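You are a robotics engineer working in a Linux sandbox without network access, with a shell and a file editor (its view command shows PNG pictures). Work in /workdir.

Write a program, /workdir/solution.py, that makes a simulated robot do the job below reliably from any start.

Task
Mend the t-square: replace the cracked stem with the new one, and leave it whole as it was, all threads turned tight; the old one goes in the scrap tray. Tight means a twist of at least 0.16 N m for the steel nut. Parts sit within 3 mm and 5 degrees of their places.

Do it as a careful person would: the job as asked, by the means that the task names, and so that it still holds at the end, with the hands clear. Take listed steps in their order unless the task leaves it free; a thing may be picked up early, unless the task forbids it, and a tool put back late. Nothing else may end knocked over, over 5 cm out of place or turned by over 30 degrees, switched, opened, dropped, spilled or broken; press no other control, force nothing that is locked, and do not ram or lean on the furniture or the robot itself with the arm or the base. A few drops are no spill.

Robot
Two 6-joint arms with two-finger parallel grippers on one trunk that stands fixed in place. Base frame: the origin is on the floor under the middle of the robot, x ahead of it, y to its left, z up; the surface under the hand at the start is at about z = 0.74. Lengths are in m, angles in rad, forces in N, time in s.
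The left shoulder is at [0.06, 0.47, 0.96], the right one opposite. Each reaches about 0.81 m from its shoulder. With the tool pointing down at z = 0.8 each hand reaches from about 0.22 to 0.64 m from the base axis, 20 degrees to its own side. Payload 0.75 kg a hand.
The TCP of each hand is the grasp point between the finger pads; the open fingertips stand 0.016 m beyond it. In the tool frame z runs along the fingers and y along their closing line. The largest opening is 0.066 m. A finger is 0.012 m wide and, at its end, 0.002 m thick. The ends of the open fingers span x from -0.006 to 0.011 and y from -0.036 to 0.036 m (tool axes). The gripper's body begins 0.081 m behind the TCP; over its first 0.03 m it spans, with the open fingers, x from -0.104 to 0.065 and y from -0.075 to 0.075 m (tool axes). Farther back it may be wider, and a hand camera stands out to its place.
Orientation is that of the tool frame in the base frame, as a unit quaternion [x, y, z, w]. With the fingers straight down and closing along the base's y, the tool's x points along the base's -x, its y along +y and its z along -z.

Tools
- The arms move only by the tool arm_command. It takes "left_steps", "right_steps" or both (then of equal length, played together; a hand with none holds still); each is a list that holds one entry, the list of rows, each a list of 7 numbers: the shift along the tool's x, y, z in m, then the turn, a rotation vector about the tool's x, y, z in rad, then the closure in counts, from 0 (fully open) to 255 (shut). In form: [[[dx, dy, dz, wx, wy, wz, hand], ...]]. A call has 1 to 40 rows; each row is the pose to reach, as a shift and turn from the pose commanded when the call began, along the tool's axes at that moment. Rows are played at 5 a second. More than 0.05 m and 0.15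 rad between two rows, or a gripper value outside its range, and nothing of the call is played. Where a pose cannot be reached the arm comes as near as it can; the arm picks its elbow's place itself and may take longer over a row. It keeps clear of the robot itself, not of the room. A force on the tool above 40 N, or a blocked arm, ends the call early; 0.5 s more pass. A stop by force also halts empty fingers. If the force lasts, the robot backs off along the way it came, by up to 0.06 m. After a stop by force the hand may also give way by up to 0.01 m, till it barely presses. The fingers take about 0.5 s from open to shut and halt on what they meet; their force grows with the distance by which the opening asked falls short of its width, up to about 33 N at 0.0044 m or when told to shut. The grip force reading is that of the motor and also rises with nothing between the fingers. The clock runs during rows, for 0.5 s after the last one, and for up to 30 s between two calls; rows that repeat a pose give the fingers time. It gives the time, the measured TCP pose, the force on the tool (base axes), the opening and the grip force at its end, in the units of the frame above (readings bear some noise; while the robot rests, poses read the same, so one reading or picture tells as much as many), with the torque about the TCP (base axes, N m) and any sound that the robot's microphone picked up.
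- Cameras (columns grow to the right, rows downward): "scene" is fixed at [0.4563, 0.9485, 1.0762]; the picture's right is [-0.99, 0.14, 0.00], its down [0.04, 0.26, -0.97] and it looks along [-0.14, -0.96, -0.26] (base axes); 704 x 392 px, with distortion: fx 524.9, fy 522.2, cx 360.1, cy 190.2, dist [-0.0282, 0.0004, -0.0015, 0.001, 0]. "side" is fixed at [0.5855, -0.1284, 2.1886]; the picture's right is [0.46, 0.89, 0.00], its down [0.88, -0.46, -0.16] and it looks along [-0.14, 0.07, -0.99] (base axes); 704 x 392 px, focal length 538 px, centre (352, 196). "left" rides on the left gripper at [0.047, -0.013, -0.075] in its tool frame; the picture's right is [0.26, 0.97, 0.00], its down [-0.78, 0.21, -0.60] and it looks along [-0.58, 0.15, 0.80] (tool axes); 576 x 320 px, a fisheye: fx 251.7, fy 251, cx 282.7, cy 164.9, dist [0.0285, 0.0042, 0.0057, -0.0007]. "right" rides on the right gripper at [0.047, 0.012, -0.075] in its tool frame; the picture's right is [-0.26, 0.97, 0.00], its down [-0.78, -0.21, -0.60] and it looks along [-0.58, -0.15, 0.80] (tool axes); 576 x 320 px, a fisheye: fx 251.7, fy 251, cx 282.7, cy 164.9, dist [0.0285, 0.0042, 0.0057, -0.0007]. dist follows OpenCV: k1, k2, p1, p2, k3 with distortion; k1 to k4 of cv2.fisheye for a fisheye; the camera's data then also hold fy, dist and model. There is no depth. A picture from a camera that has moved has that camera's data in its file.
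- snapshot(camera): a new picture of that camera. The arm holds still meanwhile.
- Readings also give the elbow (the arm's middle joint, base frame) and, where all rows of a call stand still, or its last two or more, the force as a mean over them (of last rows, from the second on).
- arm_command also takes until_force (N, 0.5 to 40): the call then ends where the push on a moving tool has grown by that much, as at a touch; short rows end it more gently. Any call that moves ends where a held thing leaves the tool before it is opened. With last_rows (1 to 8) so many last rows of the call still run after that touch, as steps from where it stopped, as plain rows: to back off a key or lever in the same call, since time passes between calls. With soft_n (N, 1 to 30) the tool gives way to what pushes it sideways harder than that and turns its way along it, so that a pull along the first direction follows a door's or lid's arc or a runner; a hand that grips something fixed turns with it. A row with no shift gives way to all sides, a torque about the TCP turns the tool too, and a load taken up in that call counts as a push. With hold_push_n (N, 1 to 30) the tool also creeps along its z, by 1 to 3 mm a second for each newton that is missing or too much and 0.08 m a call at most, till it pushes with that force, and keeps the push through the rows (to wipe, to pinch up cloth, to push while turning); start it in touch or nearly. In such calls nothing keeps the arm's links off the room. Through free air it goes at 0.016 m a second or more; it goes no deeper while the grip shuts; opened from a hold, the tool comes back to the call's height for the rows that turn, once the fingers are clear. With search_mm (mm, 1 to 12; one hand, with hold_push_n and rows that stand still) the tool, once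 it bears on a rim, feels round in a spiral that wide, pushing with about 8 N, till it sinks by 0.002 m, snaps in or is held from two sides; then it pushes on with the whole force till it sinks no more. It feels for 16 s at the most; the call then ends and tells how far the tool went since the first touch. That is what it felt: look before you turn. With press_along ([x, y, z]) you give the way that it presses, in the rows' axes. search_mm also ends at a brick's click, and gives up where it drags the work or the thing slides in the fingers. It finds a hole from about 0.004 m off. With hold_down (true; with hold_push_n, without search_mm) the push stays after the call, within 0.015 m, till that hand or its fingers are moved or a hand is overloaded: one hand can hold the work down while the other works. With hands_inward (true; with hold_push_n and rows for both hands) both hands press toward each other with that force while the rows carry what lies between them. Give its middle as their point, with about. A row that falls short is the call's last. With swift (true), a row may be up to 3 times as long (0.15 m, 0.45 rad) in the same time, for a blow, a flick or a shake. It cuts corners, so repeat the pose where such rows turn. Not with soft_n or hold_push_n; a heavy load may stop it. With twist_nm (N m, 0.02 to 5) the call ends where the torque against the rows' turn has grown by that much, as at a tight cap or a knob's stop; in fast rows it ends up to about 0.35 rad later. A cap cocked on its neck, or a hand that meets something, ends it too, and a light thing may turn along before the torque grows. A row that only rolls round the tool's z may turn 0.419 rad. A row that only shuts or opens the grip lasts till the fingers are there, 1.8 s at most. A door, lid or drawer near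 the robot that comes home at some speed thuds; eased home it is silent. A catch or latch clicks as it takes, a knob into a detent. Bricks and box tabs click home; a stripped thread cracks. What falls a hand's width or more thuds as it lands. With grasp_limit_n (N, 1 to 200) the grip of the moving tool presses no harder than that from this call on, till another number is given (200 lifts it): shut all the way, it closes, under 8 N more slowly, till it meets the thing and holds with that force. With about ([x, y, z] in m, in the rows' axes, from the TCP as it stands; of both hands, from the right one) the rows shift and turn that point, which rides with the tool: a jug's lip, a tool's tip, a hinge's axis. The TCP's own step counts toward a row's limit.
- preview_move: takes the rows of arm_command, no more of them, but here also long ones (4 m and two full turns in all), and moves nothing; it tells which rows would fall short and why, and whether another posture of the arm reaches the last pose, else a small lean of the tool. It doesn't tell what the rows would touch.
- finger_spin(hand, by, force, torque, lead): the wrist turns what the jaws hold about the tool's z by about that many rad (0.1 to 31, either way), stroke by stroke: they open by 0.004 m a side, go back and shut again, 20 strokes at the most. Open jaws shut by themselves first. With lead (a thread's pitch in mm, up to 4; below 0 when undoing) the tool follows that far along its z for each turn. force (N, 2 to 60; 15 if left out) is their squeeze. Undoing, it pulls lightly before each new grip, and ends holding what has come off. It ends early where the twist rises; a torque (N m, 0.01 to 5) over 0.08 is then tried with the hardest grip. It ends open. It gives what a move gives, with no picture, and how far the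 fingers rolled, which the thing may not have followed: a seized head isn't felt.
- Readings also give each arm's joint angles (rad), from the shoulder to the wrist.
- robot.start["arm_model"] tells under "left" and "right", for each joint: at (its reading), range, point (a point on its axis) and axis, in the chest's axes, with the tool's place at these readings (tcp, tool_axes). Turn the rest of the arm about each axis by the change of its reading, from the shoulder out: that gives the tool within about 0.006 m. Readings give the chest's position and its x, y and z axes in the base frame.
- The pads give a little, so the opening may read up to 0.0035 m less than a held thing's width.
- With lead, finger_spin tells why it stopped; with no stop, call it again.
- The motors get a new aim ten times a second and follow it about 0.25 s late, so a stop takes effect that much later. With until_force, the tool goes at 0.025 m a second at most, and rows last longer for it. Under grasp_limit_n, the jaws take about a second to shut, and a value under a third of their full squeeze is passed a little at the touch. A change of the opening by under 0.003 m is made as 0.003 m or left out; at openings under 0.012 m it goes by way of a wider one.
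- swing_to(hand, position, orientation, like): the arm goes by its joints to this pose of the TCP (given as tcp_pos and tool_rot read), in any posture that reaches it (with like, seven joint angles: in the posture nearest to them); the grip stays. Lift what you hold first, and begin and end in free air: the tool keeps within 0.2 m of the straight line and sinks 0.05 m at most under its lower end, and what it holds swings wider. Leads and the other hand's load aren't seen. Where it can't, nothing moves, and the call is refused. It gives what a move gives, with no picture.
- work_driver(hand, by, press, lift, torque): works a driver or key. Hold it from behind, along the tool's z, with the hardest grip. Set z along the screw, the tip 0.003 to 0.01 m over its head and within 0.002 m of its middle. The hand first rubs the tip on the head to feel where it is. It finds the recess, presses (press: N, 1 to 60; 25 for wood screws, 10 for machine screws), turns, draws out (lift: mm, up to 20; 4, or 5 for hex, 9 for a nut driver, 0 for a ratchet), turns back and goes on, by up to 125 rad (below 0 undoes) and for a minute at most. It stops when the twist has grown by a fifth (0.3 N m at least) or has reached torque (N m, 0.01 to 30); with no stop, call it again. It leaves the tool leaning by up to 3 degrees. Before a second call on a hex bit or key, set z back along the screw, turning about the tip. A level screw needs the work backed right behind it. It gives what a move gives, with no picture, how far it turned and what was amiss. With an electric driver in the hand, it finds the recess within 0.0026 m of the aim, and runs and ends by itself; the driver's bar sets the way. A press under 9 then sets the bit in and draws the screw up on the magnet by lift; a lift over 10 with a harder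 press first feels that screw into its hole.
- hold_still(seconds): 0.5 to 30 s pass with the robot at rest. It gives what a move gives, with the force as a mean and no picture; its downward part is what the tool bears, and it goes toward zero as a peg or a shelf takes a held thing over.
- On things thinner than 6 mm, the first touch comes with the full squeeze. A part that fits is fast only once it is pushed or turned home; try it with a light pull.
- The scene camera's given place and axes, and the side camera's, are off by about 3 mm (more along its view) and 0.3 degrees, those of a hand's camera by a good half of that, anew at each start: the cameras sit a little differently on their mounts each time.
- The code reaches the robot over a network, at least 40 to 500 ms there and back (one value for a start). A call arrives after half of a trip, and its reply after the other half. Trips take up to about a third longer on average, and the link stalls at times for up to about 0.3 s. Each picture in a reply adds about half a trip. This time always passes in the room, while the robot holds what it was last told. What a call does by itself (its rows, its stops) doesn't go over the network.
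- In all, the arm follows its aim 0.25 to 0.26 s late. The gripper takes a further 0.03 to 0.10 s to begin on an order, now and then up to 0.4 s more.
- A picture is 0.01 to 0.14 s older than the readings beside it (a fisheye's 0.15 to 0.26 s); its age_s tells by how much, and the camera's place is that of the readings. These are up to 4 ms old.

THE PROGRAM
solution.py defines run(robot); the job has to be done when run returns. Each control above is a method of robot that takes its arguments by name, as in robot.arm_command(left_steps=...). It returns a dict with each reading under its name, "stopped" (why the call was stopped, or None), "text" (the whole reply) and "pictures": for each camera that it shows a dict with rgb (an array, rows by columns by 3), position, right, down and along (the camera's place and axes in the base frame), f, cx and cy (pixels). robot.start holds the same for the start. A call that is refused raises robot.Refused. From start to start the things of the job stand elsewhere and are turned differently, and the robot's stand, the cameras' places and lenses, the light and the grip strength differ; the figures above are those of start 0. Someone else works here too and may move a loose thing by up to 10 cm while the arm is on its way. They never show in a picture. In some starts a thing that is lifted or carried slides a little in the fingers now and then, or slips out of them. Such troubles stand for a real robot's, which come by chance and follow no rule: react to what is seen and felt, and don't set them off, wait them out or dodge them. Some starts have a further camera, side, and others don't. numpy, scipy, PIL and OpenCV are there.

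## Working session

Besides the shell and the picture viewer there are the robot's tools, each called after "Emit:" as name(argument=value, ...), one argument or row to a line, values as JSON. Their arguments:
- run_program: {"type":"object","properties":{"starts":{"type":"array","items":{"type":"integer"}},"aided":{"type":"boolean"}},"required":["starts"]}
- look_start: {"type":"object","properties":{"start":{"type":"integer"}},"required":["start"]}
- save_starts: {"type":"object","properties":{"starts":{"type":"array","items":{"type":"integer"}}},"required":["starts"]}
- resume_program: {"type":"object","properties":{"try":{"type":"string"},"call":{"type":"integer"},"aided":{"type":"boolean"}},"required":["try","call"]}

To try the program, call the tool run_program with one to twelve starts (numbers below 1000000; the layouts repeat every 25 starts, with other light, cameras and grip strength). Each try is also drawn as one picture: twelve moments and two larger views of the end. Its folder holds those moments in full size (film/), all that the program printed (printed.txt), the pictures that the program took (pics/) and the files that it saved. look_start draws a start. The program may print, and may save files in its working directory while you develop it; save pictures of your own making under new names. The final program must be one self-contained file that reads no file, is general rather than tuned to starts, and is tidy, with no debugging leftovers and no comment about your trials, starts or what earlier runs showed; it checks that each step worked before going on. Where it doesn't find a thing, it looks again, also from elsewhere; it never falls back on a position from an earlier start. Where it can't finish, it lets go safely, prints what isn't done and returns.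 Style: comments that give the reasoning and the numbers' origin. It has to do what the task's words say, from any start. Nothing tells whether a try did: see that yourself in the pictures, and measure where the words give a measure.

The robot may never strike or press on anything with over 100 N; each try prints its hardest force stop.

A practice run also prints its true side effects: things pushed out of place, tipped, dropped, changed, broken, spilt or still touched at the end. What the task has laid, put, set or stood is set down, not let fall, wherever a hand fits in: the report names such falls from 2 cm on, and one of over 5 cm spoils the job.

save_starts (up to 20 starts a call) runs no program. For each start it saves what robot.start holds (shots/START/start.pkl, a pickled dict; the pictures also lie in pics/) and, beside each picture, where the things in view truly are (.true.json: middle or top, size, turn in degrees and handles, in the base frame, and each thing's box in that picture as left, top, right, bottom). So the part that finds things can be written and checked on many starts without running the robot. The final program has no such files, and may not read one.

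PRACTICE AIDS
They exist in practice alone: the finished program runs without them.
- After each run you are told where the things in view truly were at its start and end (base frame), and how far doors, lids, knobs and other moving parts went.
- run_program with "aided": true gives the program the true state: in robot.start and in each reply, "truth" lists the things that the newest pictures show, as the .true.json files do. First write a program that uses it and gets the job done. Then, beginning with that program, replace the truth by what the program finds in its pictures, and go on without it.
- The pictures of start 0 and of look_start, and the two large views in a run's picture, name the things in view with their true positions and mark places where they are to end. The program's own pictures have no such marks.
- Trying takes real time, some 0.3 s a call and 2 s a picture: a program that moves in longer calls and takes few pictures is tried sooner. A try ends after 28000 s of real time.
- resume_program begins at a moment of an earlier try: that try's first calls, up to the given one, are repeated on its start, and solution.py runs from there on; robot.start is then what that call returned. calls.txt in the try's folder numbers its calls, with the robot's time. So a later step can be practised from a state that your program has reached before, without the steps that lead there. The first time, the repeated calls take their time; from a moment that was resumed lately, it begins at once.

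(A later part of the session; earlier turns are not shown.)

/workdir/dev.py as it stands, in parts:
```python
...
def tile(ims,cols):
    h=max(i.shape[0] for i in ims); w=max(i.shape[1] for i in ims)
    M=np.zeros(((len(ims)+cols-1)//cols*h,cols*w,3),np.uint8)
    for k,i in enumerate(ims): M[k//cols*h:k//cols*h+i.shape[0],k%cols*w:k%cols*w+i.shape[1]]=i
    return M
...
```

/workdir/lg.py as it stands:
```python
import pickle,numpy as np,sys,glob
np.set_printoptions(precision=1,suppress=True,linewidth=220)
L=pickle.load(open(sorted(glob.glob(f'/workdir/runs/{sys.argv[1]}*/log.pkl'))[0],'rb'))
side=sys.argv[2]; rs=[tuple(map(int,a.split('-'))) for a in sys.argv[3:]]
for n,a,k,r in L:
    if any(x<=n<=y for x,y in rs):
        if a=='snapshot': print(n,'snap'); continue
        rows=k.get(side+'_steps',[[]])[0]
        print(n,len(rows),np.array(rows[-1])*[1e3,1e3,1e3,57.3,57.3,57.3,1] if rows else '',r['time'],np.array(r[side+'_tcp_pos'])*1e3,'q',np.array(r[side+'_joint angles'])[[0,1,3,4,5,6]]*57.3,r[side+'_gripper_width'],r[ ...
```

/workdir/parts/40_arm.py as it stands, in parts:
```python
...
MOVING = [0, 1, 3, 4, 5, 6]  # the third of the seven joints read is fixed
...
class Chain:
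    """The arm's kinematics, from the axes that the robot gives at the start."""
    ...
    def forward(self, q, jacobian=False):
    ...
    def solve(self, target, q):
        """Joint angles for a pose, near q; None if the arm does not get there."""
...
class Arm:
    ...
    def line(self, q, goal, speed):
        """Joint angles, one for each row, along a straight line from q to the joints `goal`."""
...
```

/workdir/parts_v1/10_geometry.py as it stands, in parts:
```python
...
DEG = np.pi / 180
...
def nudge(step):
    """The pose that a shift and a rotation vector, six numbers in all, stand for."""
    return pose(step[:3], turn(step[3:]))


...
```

```bash
cd /workdir && cat > cp.py <<'E'
from dev import *
import io
class U(pickle.Unpickler):
    def persistent_load(s,k): return None if k=='SPY' else globals()[k]
def load(run,name): return U(open(sorted(glob.glob(f'/workdir/runs/{run}*/cp_{name}.pkl'))[0],'rb')).load()[1]
if __name__=='__main__':
    j=load(sys.argv[1],sys.argv[2])
    for a in (j.left,j.right): print(a.side,'play',a.play*1e3,'sag',a.sag*1e3,a.chain.low/DEG,a.chain.high/DEG)
    cv2.imwrite('v/a.png',(j.bare[::-1,::-1]*255).astype(np.uint8))
E
python3 cp.py 016 s0; python3 lg.py 016 left 8-14 146-171; cat lag.py | head -50
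```

```text
left play [3.26 8.83 5.76 0.   0.   0.  ] sag [ 1.93  2.51 -5.8  -6.65  6.92  3.51] [-175. -104.    2. -175. -105. -175.] [175.  70. 178. 175. 126. 175.]
right play [4.33 8.72 7.48 0.   0.   0.  ] sag [-2.64 -1.53 -2.48 -1.89  4.95  4.28] [-175. -104.    2. -175. -105. -175.] [175.  70. 178. 175. 126. 175.]
8 5 [ -5.2 117.4  22.5   0.8  -0.8  -0.4   0. ] 10.4 [ 339.8  231.6 1017.8] q [40.2  2.3 95.3  0.3 82.7 40.3] 0.0661 [2.6, -3.4, 1.4] 0.03 
9 2 [-2.6 -9.6  4.7 -0.3  0.3  0.9  0. ] 11.7 [ 340.3  225.4 1017.9] q [40.9  2.9 94.5  0.4 82.6 40.3] 0.0661 [-2.8, 2.4, -2.2] -0.04 
10 2 [-0.8 -3.2  1.6 -0.1  0.1  0.3  0. ] 12.9 [ 341.   221.4 1016.3] q [41.4  3.7 93.9  0.3 82.7 40.4] 0.0661 [-3.4, 2.6, -1.8] 0.03 
11 2 [  6.7  22.3 -10.6   0.6  -0.8  -2.    0. ] 14.2 [ 336.7  238.7 1023.2] q [39.7  0.4 96.6  0.3 82.7 40.5] 0.0661 [3.9, -3.2, 0.0] 0.02 
12 2 [ 1.   3.2 -1.4  0.1 -0.1 -0.3  0. ] 15.5 [ 335.2  243.  1024.8] q [39.4 -0.5 97.3  0.3 82.6 40.6] 0.0661 [3.6, -3.5, 1.2] 0.02 
13 2 [ -5.9 -22.3  10.7  -0.6   0.8   2.    0. ] 16.7 [ 339.4  226.  1018.1] q [40.9  2.7 94.8  0.4 82.6 40.3] 0.0661 [-2.4, 3.1, -0.8] -0.02 
14 2 [-0.8 -3.2  1.6 -0.1  0.1  0.3  0. ] 18.0 [ 340.4  223.6 1016.5] q [41.1  3.3 94.3  0.4 82.6 40.3] 0.0661 [-2.9, 1.9, -1.4] 0.0 
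146 snap
147 5 [ -1.5   8.8  27.7   0.3   0.6   0.  119.8] 249.9 [480.5  54.6 805.1] q [  45.3   60.6   39.2   -1.9   78.8 -165.5] 0.0344 [0.5, 0.3, 0.3] -0.01 
148 snap
149 2 [  2.3  -6.4   2.5   0.4  -0.   -0.4 119.8] 251.8 [482.2  57.8 799.3] q [  45.    61.2   39.    -2.    78.8 -165.3] 0.0344 [-5.3, 5.0, 1.3] -0.02 
150 2 [ -0.9   0.6  -0.   -0.2  -0.2   0.3 119.8] 253.0 [481.9  58.5 799. ] q [  45.    61.4   38.7   -2.1   79.4 -165.6] 0.0344 [-3.7, 3.7, 0.2] 0.0 
151 2 [ -0.9  -0.   -0.    0.   -0.3   0.1 119.8] 254.2 [481.9  58.5 798.9] q [  45.    61.4   38.6   -2.1   79.4 -165.6] 0.0344 [-4.9, 5.5, 1.7] 0.0 
152 2 [  0.   0.   0.   0.   0.   0. 255.] 255.6 [481.5  58.1 799. ] q [  45.    61.5   38.6   -2.1   79.4 -165.6] 0.0221 [-4.9, 4.5, 1.8] 0.01 
153 15 [   0.     0.     0.     0.     0.  -332.3  255. ] 259.4 [481.5  58.2 799.7] q [ 45.1  61.5  38.4  -2.1  79.7 166.3] 0.0216 [-1.8, 1.8, 2.7] -0.01 
154 2 [  0.    0.    0.    0.    0.    0.  119.8] 260.8 [481.4  58.2 799.5] q [ 45.1  61.5  38.4  -2.1  79.7 166.7] 0.0356 [1.9, -1.8, 1.3] 0.02 
155 15 [  0.    0.    0.    0.    0.  332.9 119.8] 264.6 [479.7  59.5 794.9] q [  45.1   61.7   39.    -2.2   79.4 -165.6] 0.0356 [-4.4, 5.2, 0.1] 0.04 
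156 snap
157 2 [  2.9  -1.5 -12.5  -0.1   1.2  -0.7 119.8] 266.5 [480.   60.1 796.2] q [  45.1   61.2   39.8   -2.4   78.8 -165.4] 0.0356 [6.5, -7.3, -2.5] -0.02 
158 2 [  5.5   0.4  -7.3  -0.4   1.1  -0.  119.8] 267.8 [483.2  57.9 801.7] q [  45.    61.    39.    -2.4   78.9 -165.5] 0.0356 [3.9, -3.6, -1.2] -0.02 
159 2 [ -1.1  -0.3  -0.    0.1  -0.3   0.  119.8] 269.0 [483.7  58.1 802.2] q [  45.    61.    38.9   -2.4   78.9 -165.6] 0.0356 [1.9, -2.5, -3.2] 0.01 
160 2 [ -7.2   3.   14.1   0.3  -1.7   0.5 119.8] 270.4 [481.6  58.9 803. ] q [  45.    61.    38.8   -2.1   79.6 -165.8] 0.0356 [-5.2, 5.7, 0.6] 0.01 
161 2 [ -1.2   0.1   2.9   0.1  -0.3   0.  119.8] 271.6 [481.6  58.5 801.5] q [  45.    61.    39.1   -2.1   79.2 -165.7] 0.0356 [2.9, -2.3, 0.7] 0.0 
162 2 [  0.   0.   0.   0.   0.   0. 255.] 273.0 [481.6  58.5 801.4] q [  45.    61.    39.1   -2.1   79.2 -165.7] 0.0216 [2.0, -2.1, 2.3] 0.03 
163 15 [   0.     0.     0.     0.     0.  -332.3  255. ] 277.0 [481.1  58.2 802.1] q [ 45.1  61.3  38.4  -2.3  79.8 166.2] 0.0216 [-4.7, 5.3, 0.8] -0.01 
164 2 [  0.    0.    0.    0.    0.    0.  119.8] 278.4 [481.1  58.2 801.9] q [ 45.1  61.3  38.4  -2.3  79.8 166.6] 0.0356 [-2.5, 2.6, 0.4] -0.02 
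165 15 [  0.    0.    0.    0.    0.  332.8 119.8] 282.3 [479.4  59.7 797.1] q [  45.1   61.3   39.2   -2.3   79.5 -165.7] 0.0356 [-2.9, 3.6, -0.7] -0.01 
166 snap
167 2 [  4.8  -4.5 -14.3  -0.2   1.4  -0.8 119.8] 284.2 [481.5  61.5 798. ] q [  44.9   61.3   39.1   -2.4   79.5 -165.9] 0.0356 [4.8, -5.1, -2.5] -0.03 
168 2 [  0.1   5.8  -3.4  -0.2   0.5   0.4 119.8] 285.5 [482.1  57.9 804. ] q [  45.    61.2   38.3   -2.2   79.9 -165.8] 0.0356 [-0.5, 1.5, -2.3] -0.03 
169 2 [ -2.6  -0.3   2.8   0.1  -0.4   0.1 119.8] 286.7 [480.7  59.6 801.4] q [  45.1   60.6   39.9   -2.2   78.9 -165.7] 0.0356 [8.8, -9.6, -1.6] 0.0 
170 2 [  1.6   0.8  -0.   -0.2   0.5   0.1 119.8] 287.9 [480.7  59.4 801.8] q [  45.1   60.5   39.9   -2.2   78.9 -165.9] 0.0356 [-0.6, 0.6, -2.2] -0.01 
171 2 [  0.   0.   0.   0.   0.   0. 255.] 289.4 [480.4  58.4 802.3] q [  45.1   60.5   39.9   -2.1   78.9 -165.9] 0.0216 [0.1, -0.7, -0.8] -0.02 
from dev import *
st=pickle.load(open('shots/%s/start.pkl'%sys.argv[1].split('start')[1],'rb'))
C=Chain(st['arm_model']['left'],np.array(st['chest position']))
L=pickle.load(open(f'runs/{sys.argv[1]}/log.pkl','rb')); a,b=int(sys.argv[2]),int(sys.argv[3])
prev=None
np.set_printoptions(precision=1,suppress=True,linewidth=200,formatter={'float':lambda x:'%6.1f'%x})
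for n,name,kw,r in L:
    if 'left_tcp_pos' not in r: continue
    q=np.array(r['left_joint angles'])[MOVING]
    if prev is not None and a<=n<=b and 'left_steps' in kw:
        rows=np.array(kw['left_steps'][0]); T=C.forward(prev[0])@nudge(rows[-1,:6]); dq=C.solve(T,prev[0])-prev[0]
        print(n,'%2d'%len(rows),'cmd',dq*1e3,'act',(q-prev[0])*1e3,'dp',(np.array(r['left_tcp_pos'])-prev[1])*1e3)
    prev=q,np.array(r['left_tcp_pos'])
```

```bash
cd /workdir && cat > lag2.py <<'E'
from dev import *
def series(run,side='left'):
    d=sorted(glob.glob(f'runs/{run}*'))[0]; s=int(d.split('start')[1])
    L=pickle.load(open(d+'/log.pkl','rb'))
    st=pickle.load(open(f'shots/{s if s<40 else s%25}/start.pkl','rb'))
    C=Chain(st['arm_model'][side],np.array(st['chest position']))
    out=[];cmd=None
    for n,name,kw,r in L:
        if side+'_tcp_pos' not in r: continue
        q=np.array(r[side+'_joint angles'])[MOVING]
        T,J=C.forward(q,True); J=J[:3]; q=q+J.T@np.linalg.solve(J@J.T+.02*np.eye(3),np.array(r[side+'_tcp_pos'])-T[:3,3])
        if side+'_steps' in kw and cmd is not None:
            if r['stopped']: break
            rows=np.array(kw[side+'_steps'][0]); T0=C.forward(cmd); c=cmd.copy(); cs=[]
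            for row in rows:
                c=C.solve(T0@nudge(row[:6]),c); cs.append(c)
                if c is None: return out
            kind='still' if not rows[:,:6].any() else 'roll' if not rows[:,:5].any() else 'move'
            out.append((n,kind,cmd,np.array(cs),pq,q,r[side+'_gripper_width'])); cmd=c
        if cmd is None: cmd=q.copy()
        pq=q
    return out
if __name__=='__main__':
    import matplotlib; matplotlib.use('Agg'); import matplotlib.pyplot as plt
    runs=sys.argv[1:]; fig,ax=plt.subplots(len(runs),3,figsize=(18,3.2*len(runs)),squeeze=False)
    for i,run in enumerate(runs):
        S=series(run)
        for j in range(3):
            for n,kind,c0,cs,q0,q1,w in S:
                dc=cs[-1,j]-(cs[-3,j] if len(cs)>2 else c0[j]); dq=q1[j]-q0[j]
                col='k' if kind=='still' else 'g' if kind=='roll' else ('r' if dc>1e-3 else 'b' if dc<-1e-3 else 'y')
                ax[i,j].plot(n,(cs[-1,j]-q1[j])*1e3,'o' if abs(dq)>3e-3 else 'x',color=col,ms=4)
            ax[i,j].grid(); ax[i,j].set_title(f'{run} j{j+1}'); 
            m=np.median([(s[3][-1,j]-s[5][j])*1e3 for s in S]); ax[i,j].set_ylim(m-28,m+28)
    plt.tight_layout(); plt.savefig('v/a.png',dpi=90)
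E
python3 lag2.py 016 015_start2 015_start11
```

```text
Traceback (most recent call last):
  File "/workdir/lag2.py", line 24, in <module>
    import matplotlib; matplotlib.use('Agg'); import matplotlib.pyplot as plt
    ^^^^^^^^^^^^^^^^^
ModuleNotFoundError: No module named 'matplotlib'
```

View /workdir/v/a.png

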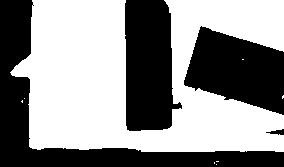

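```bash
cd /workdir && python3 - <<'E'
s=open('lag2.py').read()
a=s.index("    import matplotlib")
s=s[:a]+'''    ims=[]
    for run in sys.argv[1:]:
        S=series(run)
        for j in range(3):
            im=np.full((280,600,3),255,np.uint8); m=np.median([(s[3][-1,j]-s[5][j])*1e3 for s in S]); N=S[-1][0]
            for g in range(-25,26,5): cv2.line(im,(0,140-5*g),(600,140-5*g),(220,220,220) if g else (150,150,150))
            for n,kind,c0,cs,q0,q1,w in S:
                dc=cs[-1,j]-(cs[-3,j] if len(cs)>2 else c0[j]); dq=q1[j]-q0[j]
                col=(0,0,0) if kind=='still' else (0,170,0) if kind=='roll' else ((0,0,255) if dc>1e-3 else (255,0,0) if dc<-1e-3 else (0,190,220))
                cv2.circle(im,(int(n/N*595),int(140-5*((cs[-1,j]-q1[j])*1e3-m))),3,col,-1 if abs(dq)>3e-3 else 1,cv2.LINE_AA)
            cv2.putText(im,f'{run} j{j+1} N={N}',(3,14),0,.5,(0,0,0)); cv2.rectangle(im,(0,0),(599,279),(0,0,0)); ims.append(im)
    cv2.imwrite('v/a.png',tile(ims,3))
'''
open('lag2.py','w').write(s)
E
python3 lag2.py 016 015_start2 015_start11
```

```text
(no output)
```

View /workdir/v/a.png

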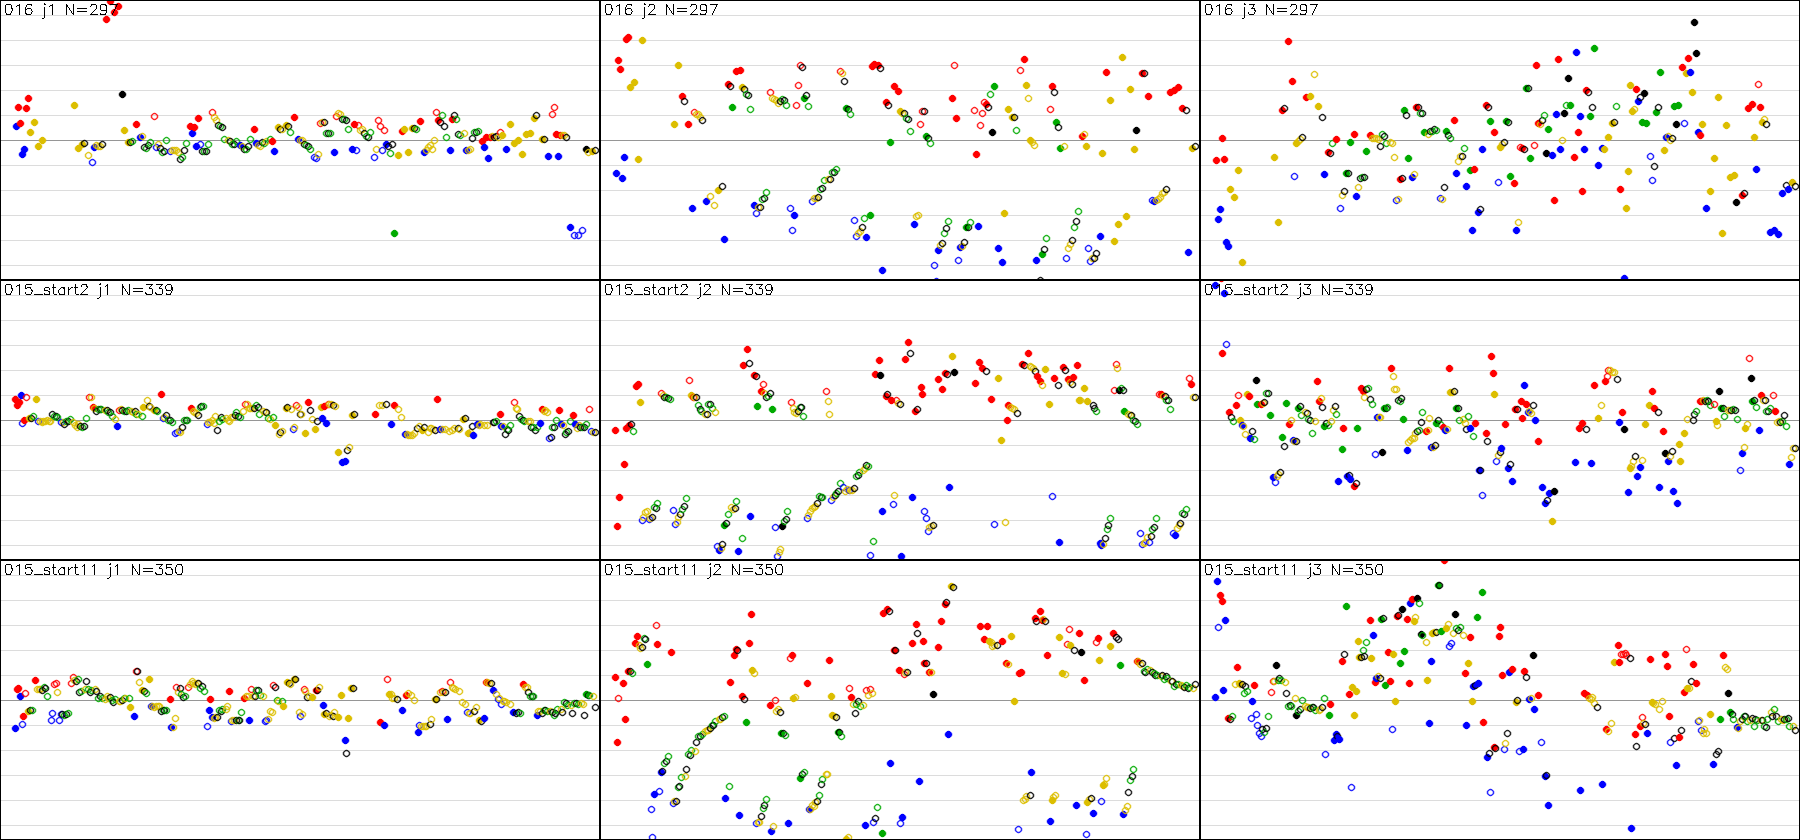

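```bash
cd /workdir && cat > lag3.py <<'E'
from lag2 import *
import os
if os.path.exists('/tmp/ser.pkl'): SS=pickle.load(open('/tmp/ser.pkl','rb'))
else:
    SS=[series(r) for r in ['016']+['015_start%d'%s for s in (0,2,8,11,12,13)]]; pickle.dump(SS,open('/tmp/ser.pkl','wb'))
def ev(qs,qp,q0n,R):
    E=[[],[],[]]; Eo=[[],[],[]]
    for S in SS:
        for j in range(3):
            x=np.array([0,[2.5,11,6][j]])*1e-3; P=np.diag([10,[1.5,4,3][j]])**2*1e-6; play=[3,9.5,6][j]*1e-3; slack=0
            for k,(n,kind,c0,cs,q0,q1,w) in enumerate(S):
                if kind!='move': continue
                d=np.diff(np.r_[c0[j],cs[:,j]]); d=d[np.abs(d)>4e-4]
                big=np.abs(q1-q0)[:3].max()
                P=P+np.diag([(qs*big)**2+q0n**2,(qp*big)**2])
                if not len(d): continue
                way=np.sign(d[-1]); H=np.array([1,way]); z=cs[-1,j]-q1[j]
                off=c0[j]-q0[j]-slack
                if k>12 and big<0.08: E[j].append(z-H@x); Eo[j].append(z-off-way*play)
                slack=way*play if abs(q1[j]-q0[j])>3e-3 else np.clip(z-off,-play,play)
                K=P@H/(H@P@H+R**2); x=x+K*(z-H@x); P=P-np.outer(K,H@P)
    f=lambda E:np.array([[np.percentile(np.abs(e),p)*1e3 for p in (50,90)] for e in E]).ravel()
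    return f(E),f(Eo)
print('old',ev(0,0,0,3e-3)[1])
for qs in (.005,.015,.04):
  for qp in (.002,.008):
    for q0 in (.3e-3,1e-3,2e-3): print(qs,qp,q0,ev(qs,qp,q0,3e-3)[0])
E
python3 lag3.py
```

```text
old [ 1.72  4.11  4.76 13.19  4.41 12.4 ]
0.005 0.002 0.0003 [ 1.14  3.23  2.81  7.45  3.95 11.21]
0.005 0.002 0.001 [ 1.14  3.2   2.7   7.03  3.99 11.34]
0.005 0.002 0.002 [ 1.17  3.33  2.73  6.76  3.95 11.48]
0.005 0.008 0.0003 [ 1.11  3.46  2.81  8.79  3.96 12.22]
0.005 0.008 0.001 [ 1.18  3.44  2.85  8.24  3.84 12.  ]
0.005 0.008 0.002 [ 1.19  3.5   2.87  8.29  3.98 12.09]
0.015 0.002 0.0003 [ 1.12  3.15  2.54  7.13  3.7  11.67]
0.015 0.002 0.001 [ 1.14  3.29  2.56  6.66  3.82 11.52]
0.015 0.002 0.002 [ 1.19  3.46  2.62  6.58  3.69 11.27]
0.015 0.008 0.0003 [ 1.08  3.13  2.73  7.39  3.72 11.13]
0.015 0.008 0.001 [ 1.21  3.26  2.71  7.4   3.8  11.23]
0.015 0.008 0.002 [ 1.26  3.45  2.74  7.44  3.73 11.67]
0.04 0.002 0.0003 [ 1.15  3.22  2.57  6.9   3.77 12.02]
0.04 0.002 0.001 [ 1.11  3.24  2.6   6.52  3.92 11.34]
0.04 0.002 0.002 [ 1.16  3.19  2.63  6.62  3.87 11.12]
0.04 0.008 0.0003 [ 1.22  3.37  2.63  7.31  3.61 11.88]
0.04 0.008 0.001 [ 1.24  3.5   2.72  6.99  3.6  11.7 ]
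0.04 0.008 0.002 [ 1.33  3.49  2.69  6.88  3.8  12.21]
```

```bash
cd /workdir && ls && wc -l parts/* && cat build.sh && cat harness.py && cat parts/10_geometry.py parts/20_models.py
```

```text
aided.py
build.sh
bundle.py
cp.py
dev.py
e1.py
e2.py
e3.py
e4.py
e5.py
e_base.py
err1.py
errmodel.py
exp_base.py
exp_common.py
fing.py
fingers0.py
geo1.py
geo2.py
harness.py
kin0.py
lag.py
lag2.py
lag3.py
lay.py
lg.py
mont.py
o1.txt
o2.txt
parts
parts_v1
pics
reach.py
res.py
runs
shots
show.py
solution.py
start0
summ.py
t_free.py
t_nut.py
t_nut2.py
t_nut3.py
t_spot.py
t_strip.py
t_tray.py
tips.py
tri.py
v
  130 parts/10_geometry.py
  133 parts/20_models.py
  215 parts/30_fit.py
   98 parts/35_find.py
  295 parts/40_arm.py
   91 parts/50_world.py
  222 parts/60_eyes.py
  272 parts/70_hands.py
  332 parts/80_job.py
 1788 total
#!/bin/bash
cd /workdir; cat parts/*.py "$@" > solution.py; python3 -c "import ast;ast.parse(open('solution.py').read())"


# ======== development harness (not part of the final program)
import pickle,io,base64,zlib
LOG=[]
class Spy:
    def __init__(s,robot,n=0): s.r=robot; s.start=robot.start; s.Refused=robot.Refused; s.n=n; s.last=robot.start; s.seen=robot.start.get('truth',[])
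    def __getattr__(s,name):
        def call(**kw):
            r=getattr(s.r,name)(**kw); s.n+=1; s.last=r
            if r.get('truth'): s.seen=r['truth']
            for l in extra(r):
                if l and not l.startswith(QUIET): note('TEXT',name,l[:200])
            LOG.append((s.n,name,kw,r)); return r
        return call
SPY=None
QUIET=('taken',)
def tr(*names):
    return [(t['name'][:9],t['centre'],t['yaw'],t['tilt']) for t in SPY.seen if t['name'] in names and 'centre' in t]
def extra(r):
    return [l for l in r['text'].split('\n') if not any(l.startswith(k) for k in ('left_','right_','chest','time','left joints','right joints'))]
def note(*a): print(f'[{SPY.n}]',*a,file=open('notes.txt','a'))
def rep(arm,tag,frame=None):
    r=arm.reply; T=arm.tool if frame is None else inverse(frame)@arm.tool
    note(f'{tag} t={r["time"]} tcp',np.round(T[:3,3]*1e3,1),'tilt',np.round(T[:2,2]/DEG,1),'j6 %.2f'%arm.q[5],'w',arm.opening,'F',r.get(arm.side+'_mean force',r[arm.side+'_force']),'Mz',r[arm.side+'_ft_torque'][2],'g',r[arm.side+'_grasp_force'],r['stopped'] or '',extra(r) or '')
class P(pickle.Pickler):
    def persistent_id(s,o):
        if o is SPY: return 'SPY'
        if isinstance(o,type) and globals().get(o.__name__) is o and o.__module__==P.__module__: return o.__name__
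        if isinstance(o,Shape):
            for k,v in globals().items():
                if v is o: return k
class U(pickle.Unpickler):
    def persistent_load(s,k): return globals()[k]
def checkpoint(job,name):
    b=io.BytesIO(); P(b,protocol=2).dump((SPY.n,job)); open(f'cp_{name}.pkl','wb').write(b.getvalue()); note('checkpoint',name)
KEEP=[]
def keep(V,name,f):
    KEEP.append((SPY.n,name,V.rgb.astype(np.uint8) if not KEEP or KEEP[-1][0]!=SPY.n else KEEP[-1][2],{k:v for k,v in V.__dict__.items() if k not in('rgb','log','arm','hidden')},V.arm.mount,V.arm.opening,f.T,(f.edges.pixels,f.found) if f.count else None))
RESUME=None
def run(robot):
    global SPY
    np.set_printoptions(precision=2,suppress=True,linewidth=200)
    SPY=Spy(robot)
    try:
        if RESUME:
            SPY.n,job=U(io.BytesIO(zlib.decompress(base64.b64decode(RESUME)))).load()
        else: job=Job(SPY)
        job.work()
    except Exception as e:
        import traceback; note(traceback.format_exc()); print('FAILED',SPY.n,repr(e))
    finally: pickle.dump([(n,a,k,{x:y for x,y in r.items() if x!='pictures'}) for n,a,k,r in LOG],open('log.pkl','wb')); pickle.dump(KEEP,open('keep.pkl','wb'))
import cv2
import numpy as np
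from scipy.ndimage import maximum_filter1d
from scipy.spatial.transform import Rotation

MM = 1e-3
DEG = np.pi / 180
UP = np.array([0.0, 0.0, 1.0])


# ---------------------------------------------------------------- poses (4 x 4 matrices)

def turn(vector):
    return Rotation.from_rotvec(vector).as_matrix()


def turn_of(matrix):
    return Rotation.from_matrix(matrix).as_rotvec()


def pose(position=(0, 0, 0), rotation=None):
    T = np.eye(4)
    T[:3, 3] = position
    if rotation is not None:
        T[:3, :3] = rotation
    return T


def flat_pose(x, y, z, yaw=0.0):
    return pose((x, y, z), turn(UP * yaw))


def inverse(T):
    return pose(-T[:3, :3].T @ T[:3, 3], T[:3, :3].T)


def apply(T, points):
    return np.asarray(points, float) @ T[:3, :3].T + T[:3, 3]


def nudge(step):
    """The pose that a shift and a rotation vector, six numbers in all, stand for."""
    return pose(step[:3], turn(step[3:]))


def step_of(T):
    return np.r_[T[:3, 3], turn_of(T[:3, :3])]


def carry_over(T):
    """6 x 6 matrix that rewrites a small step in T's own axes as a step in the outer axes."""
    R, p = T[:3, :3], T[:3, 3]
    return np.block([[R, np.cross(p, R.T).T], [np.zeros((3, 3)), R]])


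def spread(shift, angle):
    """Covariance of a step from standard deviations, one or three for each half."""
    return np.diag(np.r_[np.broadcast_to(shift, 3), np.broadcast_to(angle, 3)] ** 2)


def yaw_of(T):
    return np.arctan2(T[1, 0], T[0, 0])


def wrap(angle, period=2 * np.pi):
    return (angle + period / 2) % period - period / 2


def unit(v):
    v = np.asarray(v, float)
    return v / (np.linalg.norm(v, axis=-1, keepdims=True) + 1e-12)


# ---------------------------------------------------------------- pictures

class View:
    """One picture with its lens. `pose` is the camera's place as the robot gives it."""

    def __init__(self, picture):
        self.rgb = np.asarray(picture["rgb"], np.float32)
        self.height, self.width = self.rgb.shape[:2]
        self.focal = np.array([picture["f"], picture.get("fy", picture["f"])])
        self.centre = np.array([picture["cx"], picture["cy"]])
        self.fisheye = picture.get("model") == "fisheye"
        self.dist = np.r_[picture.get("dist", []), np.zeros(5)][:5]
        axes = np.array([picture["right"], picture["down"], picture["along"]]).T
        self.pose = pose(picture["position"], Rotation.from_matrix(axes).as_matrix())
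        # In logarithms a shadow only adds a constant, so an edge keeps its contrast in the
        # shade of the hand. The 6 grey levels keep the grain of black pixels from blowing up.
        self.log = np.log(cv2.GaussianBlur(self.rgb, (0, 0), 0.6) + 6)

    def project(self, points):
        """Pixels of points in camera axes (OpenCV's two lens models)."""
        x, y, z = np.moveaxis(np.asarray(points, float), -1, 0)
        k = self.dist
        if self.fisheye:
            r = np.hypot(x, y) + 1e-12
            t = np.minimum(np.arctan2(r, z), 2.0)
            scale = t * (1 + k[0] * t**2 + k[1] * t**4 + k[2] * t**6 + k[3] * t**8) / r
            u, v = x * scale, y * scale
        else:
            z = np.maximum(z, 0.5 * np.hypot(x, y) + 1e-9)
            x, y = x / z, y / z
            r2 = x * x + y * y
            radial = 1 + k[0] * r2 + k[1] * r2**2 + k[4] * r2**3
            u = x * radial + 2 * k[2] * x * y + k[3] * (r2 + 2 * x * x)
            v = y * radial + 2 * k[3] * x * y + k[2] * (r2 + 2 * y * y)
        return np.stack([u, v], -1) * self.focal + self.centre

    def rays(self, pixels):
        """Unit directions, in camera axes, of the hand camera's pixels."""
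        xy = (np.asarray(pixels, float) - self.centre) / self.focal
        r = np.linalg.norm(xy, axis=-1, keepdims=True) + 1e-12
        t, k = np.minimum(r, 1.6), self.dist
        for _ in range(6):
            t = np.minimum(r, 1.6) / (1 + k[0] * t**2 + k[1] * t**4 + k[2] * t**6 + k[3] * t**8)
        return np.concatenate([xy / r * np.sin(t), np.cos(t)], -1)

    def inside(self, pixels, margin=3):
        u, v = pixels[..., 0], pixels[..., 1]
        ok = (u > margin) & (v > margin) & (u < self.width - 1 - margin) & (v < self.height - 1 - margin)
        if self.fisheye:  # its picture is a disc as wide as the frame
            ok &= np.linalg.norm(pixels - self.centre, axis=-1) < 0.485 * self.width - margin
        return ok

    def sample(self, image, pixels):
        """Values of `image` at a 2-D array of pixels."""
        pixels = np.asarray(pixels, np.float32)
        return cv2.remap(image, pixels[..., 0], pixels[..., 1], cv2.INTER_LINEAR,
                         borderMode=cv2.BORDER_REPLICATE)


# ---------------------------------------------------------------- shapes of the things

# Colours in full light. Only their ratios count, so exposure and colour cast drop out.
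COLOURS = {
    "mat": (120, 160, 125), "plate": (205, 205, 205), "board": (150, 150, 150),
    "maple": (235, 200, 150), "ebony": (55, 50, 48), "walnut": (115, 75, 55),
    "block": (220, 180, 115), "strip": (50, 50, 52), "steel": (190, 190, 185),
    "brass": (215, 180, 100), "hole": (30, 25, 20), "tray": (200, 70, 65), "finger": (40, 40, 40),
}
LOG_COLOUR = {name: np.log(np.array(rgb, float)) for name, rgb in COLOURS.items()}
SIDE_SHADE = np.log(0.65)  # the lamps hang overhead, so upright faces are the darker ones


class Prism:
    """An upright convex prism; outline (counter-clockwise) and heights are given in mm."""

    def __init__(self, outline, low, high, material, pitch=4.0):
        self.outline = np.array(outline, float) * MM
        self.low, self.high, self.material, self.pitch = low * MM, high * MM, material, pitch * MM

    def planes(self):
        along = np.roll(self.outline, -1, 0) - self.outline
        normal = unit(np.c_[along[:, 1], -along[:, 0], np.zeros(len(along))])
        offset = (normal[:, :2] * self.outline).sum(1)
        return np.vstack([normal, UP, -UP]), np.r_[offset, self.high, -self.low]

    def rims(self):
        """Points and tangents along the upper and the lower rim."""
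        points, tangents = [], []
        for a, b in zip(self.outline, np.roll(self.outline, -1, 0)):
            length = np.linalg.norm(b - a)
            count = max(1, int(round(length / max(self.pitch, length / 40))))
            for share in (np.arange(count) + 0.5) / count:
                for z in (self.high, self.low) if self.high - self.low > MM else (self.high,):
                    points.append(np.r_[a + share * (b - a), z])
                    tangents.append(np.r_[(b - a) / length, 0])
        return np.array(points), np.array(tangents)


def box(x0, x1, y0, y1, low, high, material, pitch=4.0):
    x0, x1 = sorted((x0, x1))
    y0, y1 = sorted((y0, y1))
    return Prism([(x0, y0), (x1, y0), (x1, y1), (x0, y1)], low, high, material, pitch)


def disc(x, y, radius, low, high, material, sides=24):
    a = np.arange(sides) * 2 * np.pi / sides
    r = radius / np.cos(np.pi / sides)
    return Prism(np.c_[x + r * np.cos(a), y + r * np.sin(a)], low, high, material)


class Shape:
    """A rigid thing made of prisms, with points along its rims to look for in pictures."""

    def __init__(self, prisms):
        self.prisms = prisms
        self.planes = [p.planes() for p in prisms]
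        rims = [p.rims() for p in prisms]
        self.points = np.vstack([r[0] for r in rims])
        self.tangents = np.vstack([r[1] for r in rims])
        self.owner = np.concatenate([np.full(len(r[0]), k) for k, r in enumerate(rims)])

    def hit(self, T, rays):
        """Distance and log colour at which the camera's rays meet this shape, posed at T."""
        eye, rays = inverse(T)[:3, 3], rays @ T[:3, :3]
        depth, colour = np.full(len(rays), np.inf), np.zeros((len(rays), 3))
        which = np.full(len(rays), -1)
        for k, (normal, offset) in enumerate(self.planes):
            rate = rays @ normal.T + 1e-12
            t = (offset - normal @ eye) / rate
            entries = np.where(rate < 0, t, -np.inf)
            enter, leave = entries.max(1), np.where(rate > 0, t, np.inf).min(1)
            first = (enter < leave) & (enter > 0) & (enter < depth)
            upright = entries[first].argmax(1) < len(offset) - 2
            depth[first], which[first] = enter[first], k
            colour[first] = LOG_COLOUR[self.prisms[k].material] + SIDE_SHADE * upright[:, None]
        return depth, colour, which


def pair(make):
    return make(1) + make(-1)


def hole(x, y, radius, top, sides=16):
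    return disc(x, y, radius, top - 0.1, top + 0.02, "hole", sides)


def rounded_bar(radius, reach, low, high, material):
    a = np.linspace(0, np.pi, 9)
    end = np.c_[radius * np.cos(a), reach + radius * np.sin(a)]
    return Prism(np.vstack([end, -end]), low, high, material, pitch=2.5)


# The parts' sizes in mm, measured in close pictures. The jig's frame has its origin on the mat
# under the middle of the two studs, x along the stem toward its tail, z up. Stem, strip and nut
# have theirs in their lower faces, at the middle of their holes.
STUD_Y, STUD_TOP, PLATE_TOP = 32 * MM, 51 * MM, 14 * MM
STEM_SEAT, STRIP_SEAT, NUT_SEAT, BOARD_SEAT = 28 * MM, 33 * MM, 41 * MM, 20 * MM
STEM_WIDTH, STRIP_WIDTH, NUT_WIDTH = 44 * MM, 24 * MM, 23 * MM
STEM_HEIGHT, STRIP_HEIGHT, NUT_HEIGHT = 5 * MM, 8 * MM, 13 * MM
JIG = Shape(
    [box(-35, 315, -90, 90, 0, 14, "plate"), box(-18, 18, -75, 75, 14, 27.3, "walnut"),
     box(245, 265, -30, 30, 14, 28, "block")]
    + pair(lambda s: [box(-14, 14, s * 75.5, s * 84, 14, 22, "block"),
                      box(18.4, 27, s * 44, s * 72, 14, 22, "block"),
                      box(-27, -18.4, s * 44, s * 72, 14, 22, "block"),
                      disc(0, s * 32, 3, 28, 50.7, "brass", 12)]))
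STEM = Shape(
    [Prism([(-18, -46), (18, -46), (36, -22), (36, 22), (18, 46), (-18, 46)], 0, 5, "maple"),
     box(36, 286, -19.2, 19.2, 0, 5, "maple"), hole(268, 0, 3.5, 5)]
    + pair(lambda s: [box(36, 281, s * 19.2, s * 22, 0, 5, "ebony"), hole(0, s * 32, 3.3, 5)]))
STRIP = Shape([rounded_bar(12, 35, 0, 8, "strip")] + pair(lambda s: [hole(0, s * 32, 3.3, 8)]))
TRAY = Shape([box(-182, 182, -67, 67, 0, 4, "tray")]
             + pair(lambda s: [box(-185, 185, s * 67, s * 70, 0, 30, "tray"),
                               box(s * 182, s * 185, -70, 70, 0, 30, "tray")]))
BOARD = Shape([box(-26, 294, -55, 55, 0, 8, "board"), box(34, 44, -32, 32, 8, 20, "block"),
               box(227, 237, -32, 32, 8, 20, "block")])
NUT = Shape([disc(0, 0, 12.1, 4, 12.5, "steel", 36), hole(0, 0, 3.2, 12.5, 20)])  # its knurled ring

# Straight stretches of the +y finger's outline in the tool frame, shut (mm): two ends, a point
# inside the finger, and how many points to look at. Triangulated from the jaws' known travel.
FINGER_LINES = [((-2.64, 0.3, 14), (-25.02, 6.45, -48), (8, 4, -20), 20),
                ((8.4, 3.23, 15), (15.02, 17.31, -18), (3, 3, 0), 14),
                ((6, 0, 16.87), (-2, 0, 16.28), (3, 2, 10), 5),
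                ((24.26, 13, -43), (25.03, 22, -43), (20, 17, -50), 5)]
# Corners of a finger's blade and of its knuckle, for the part of the picture that they hide.
FINGER_HULLS = [[(8.4, 0, 17), (8.4, 3.3, 17), (-2.6, 0, 16.5), (-25, 6, -48), (19, 26, -38),
                 (-15, 27, -55), (19, 5, -38)],
                [(-25, 6, -48), (0, 5, -75), (17, 27, -75), (25, 27, -53), (25, 26, -42),
                 (25, 7, -45), (19, 26, -38), (-15, 27, -55)]]
TIP = 16 * MM  # the fingertips stand this far beyond the TCP
```

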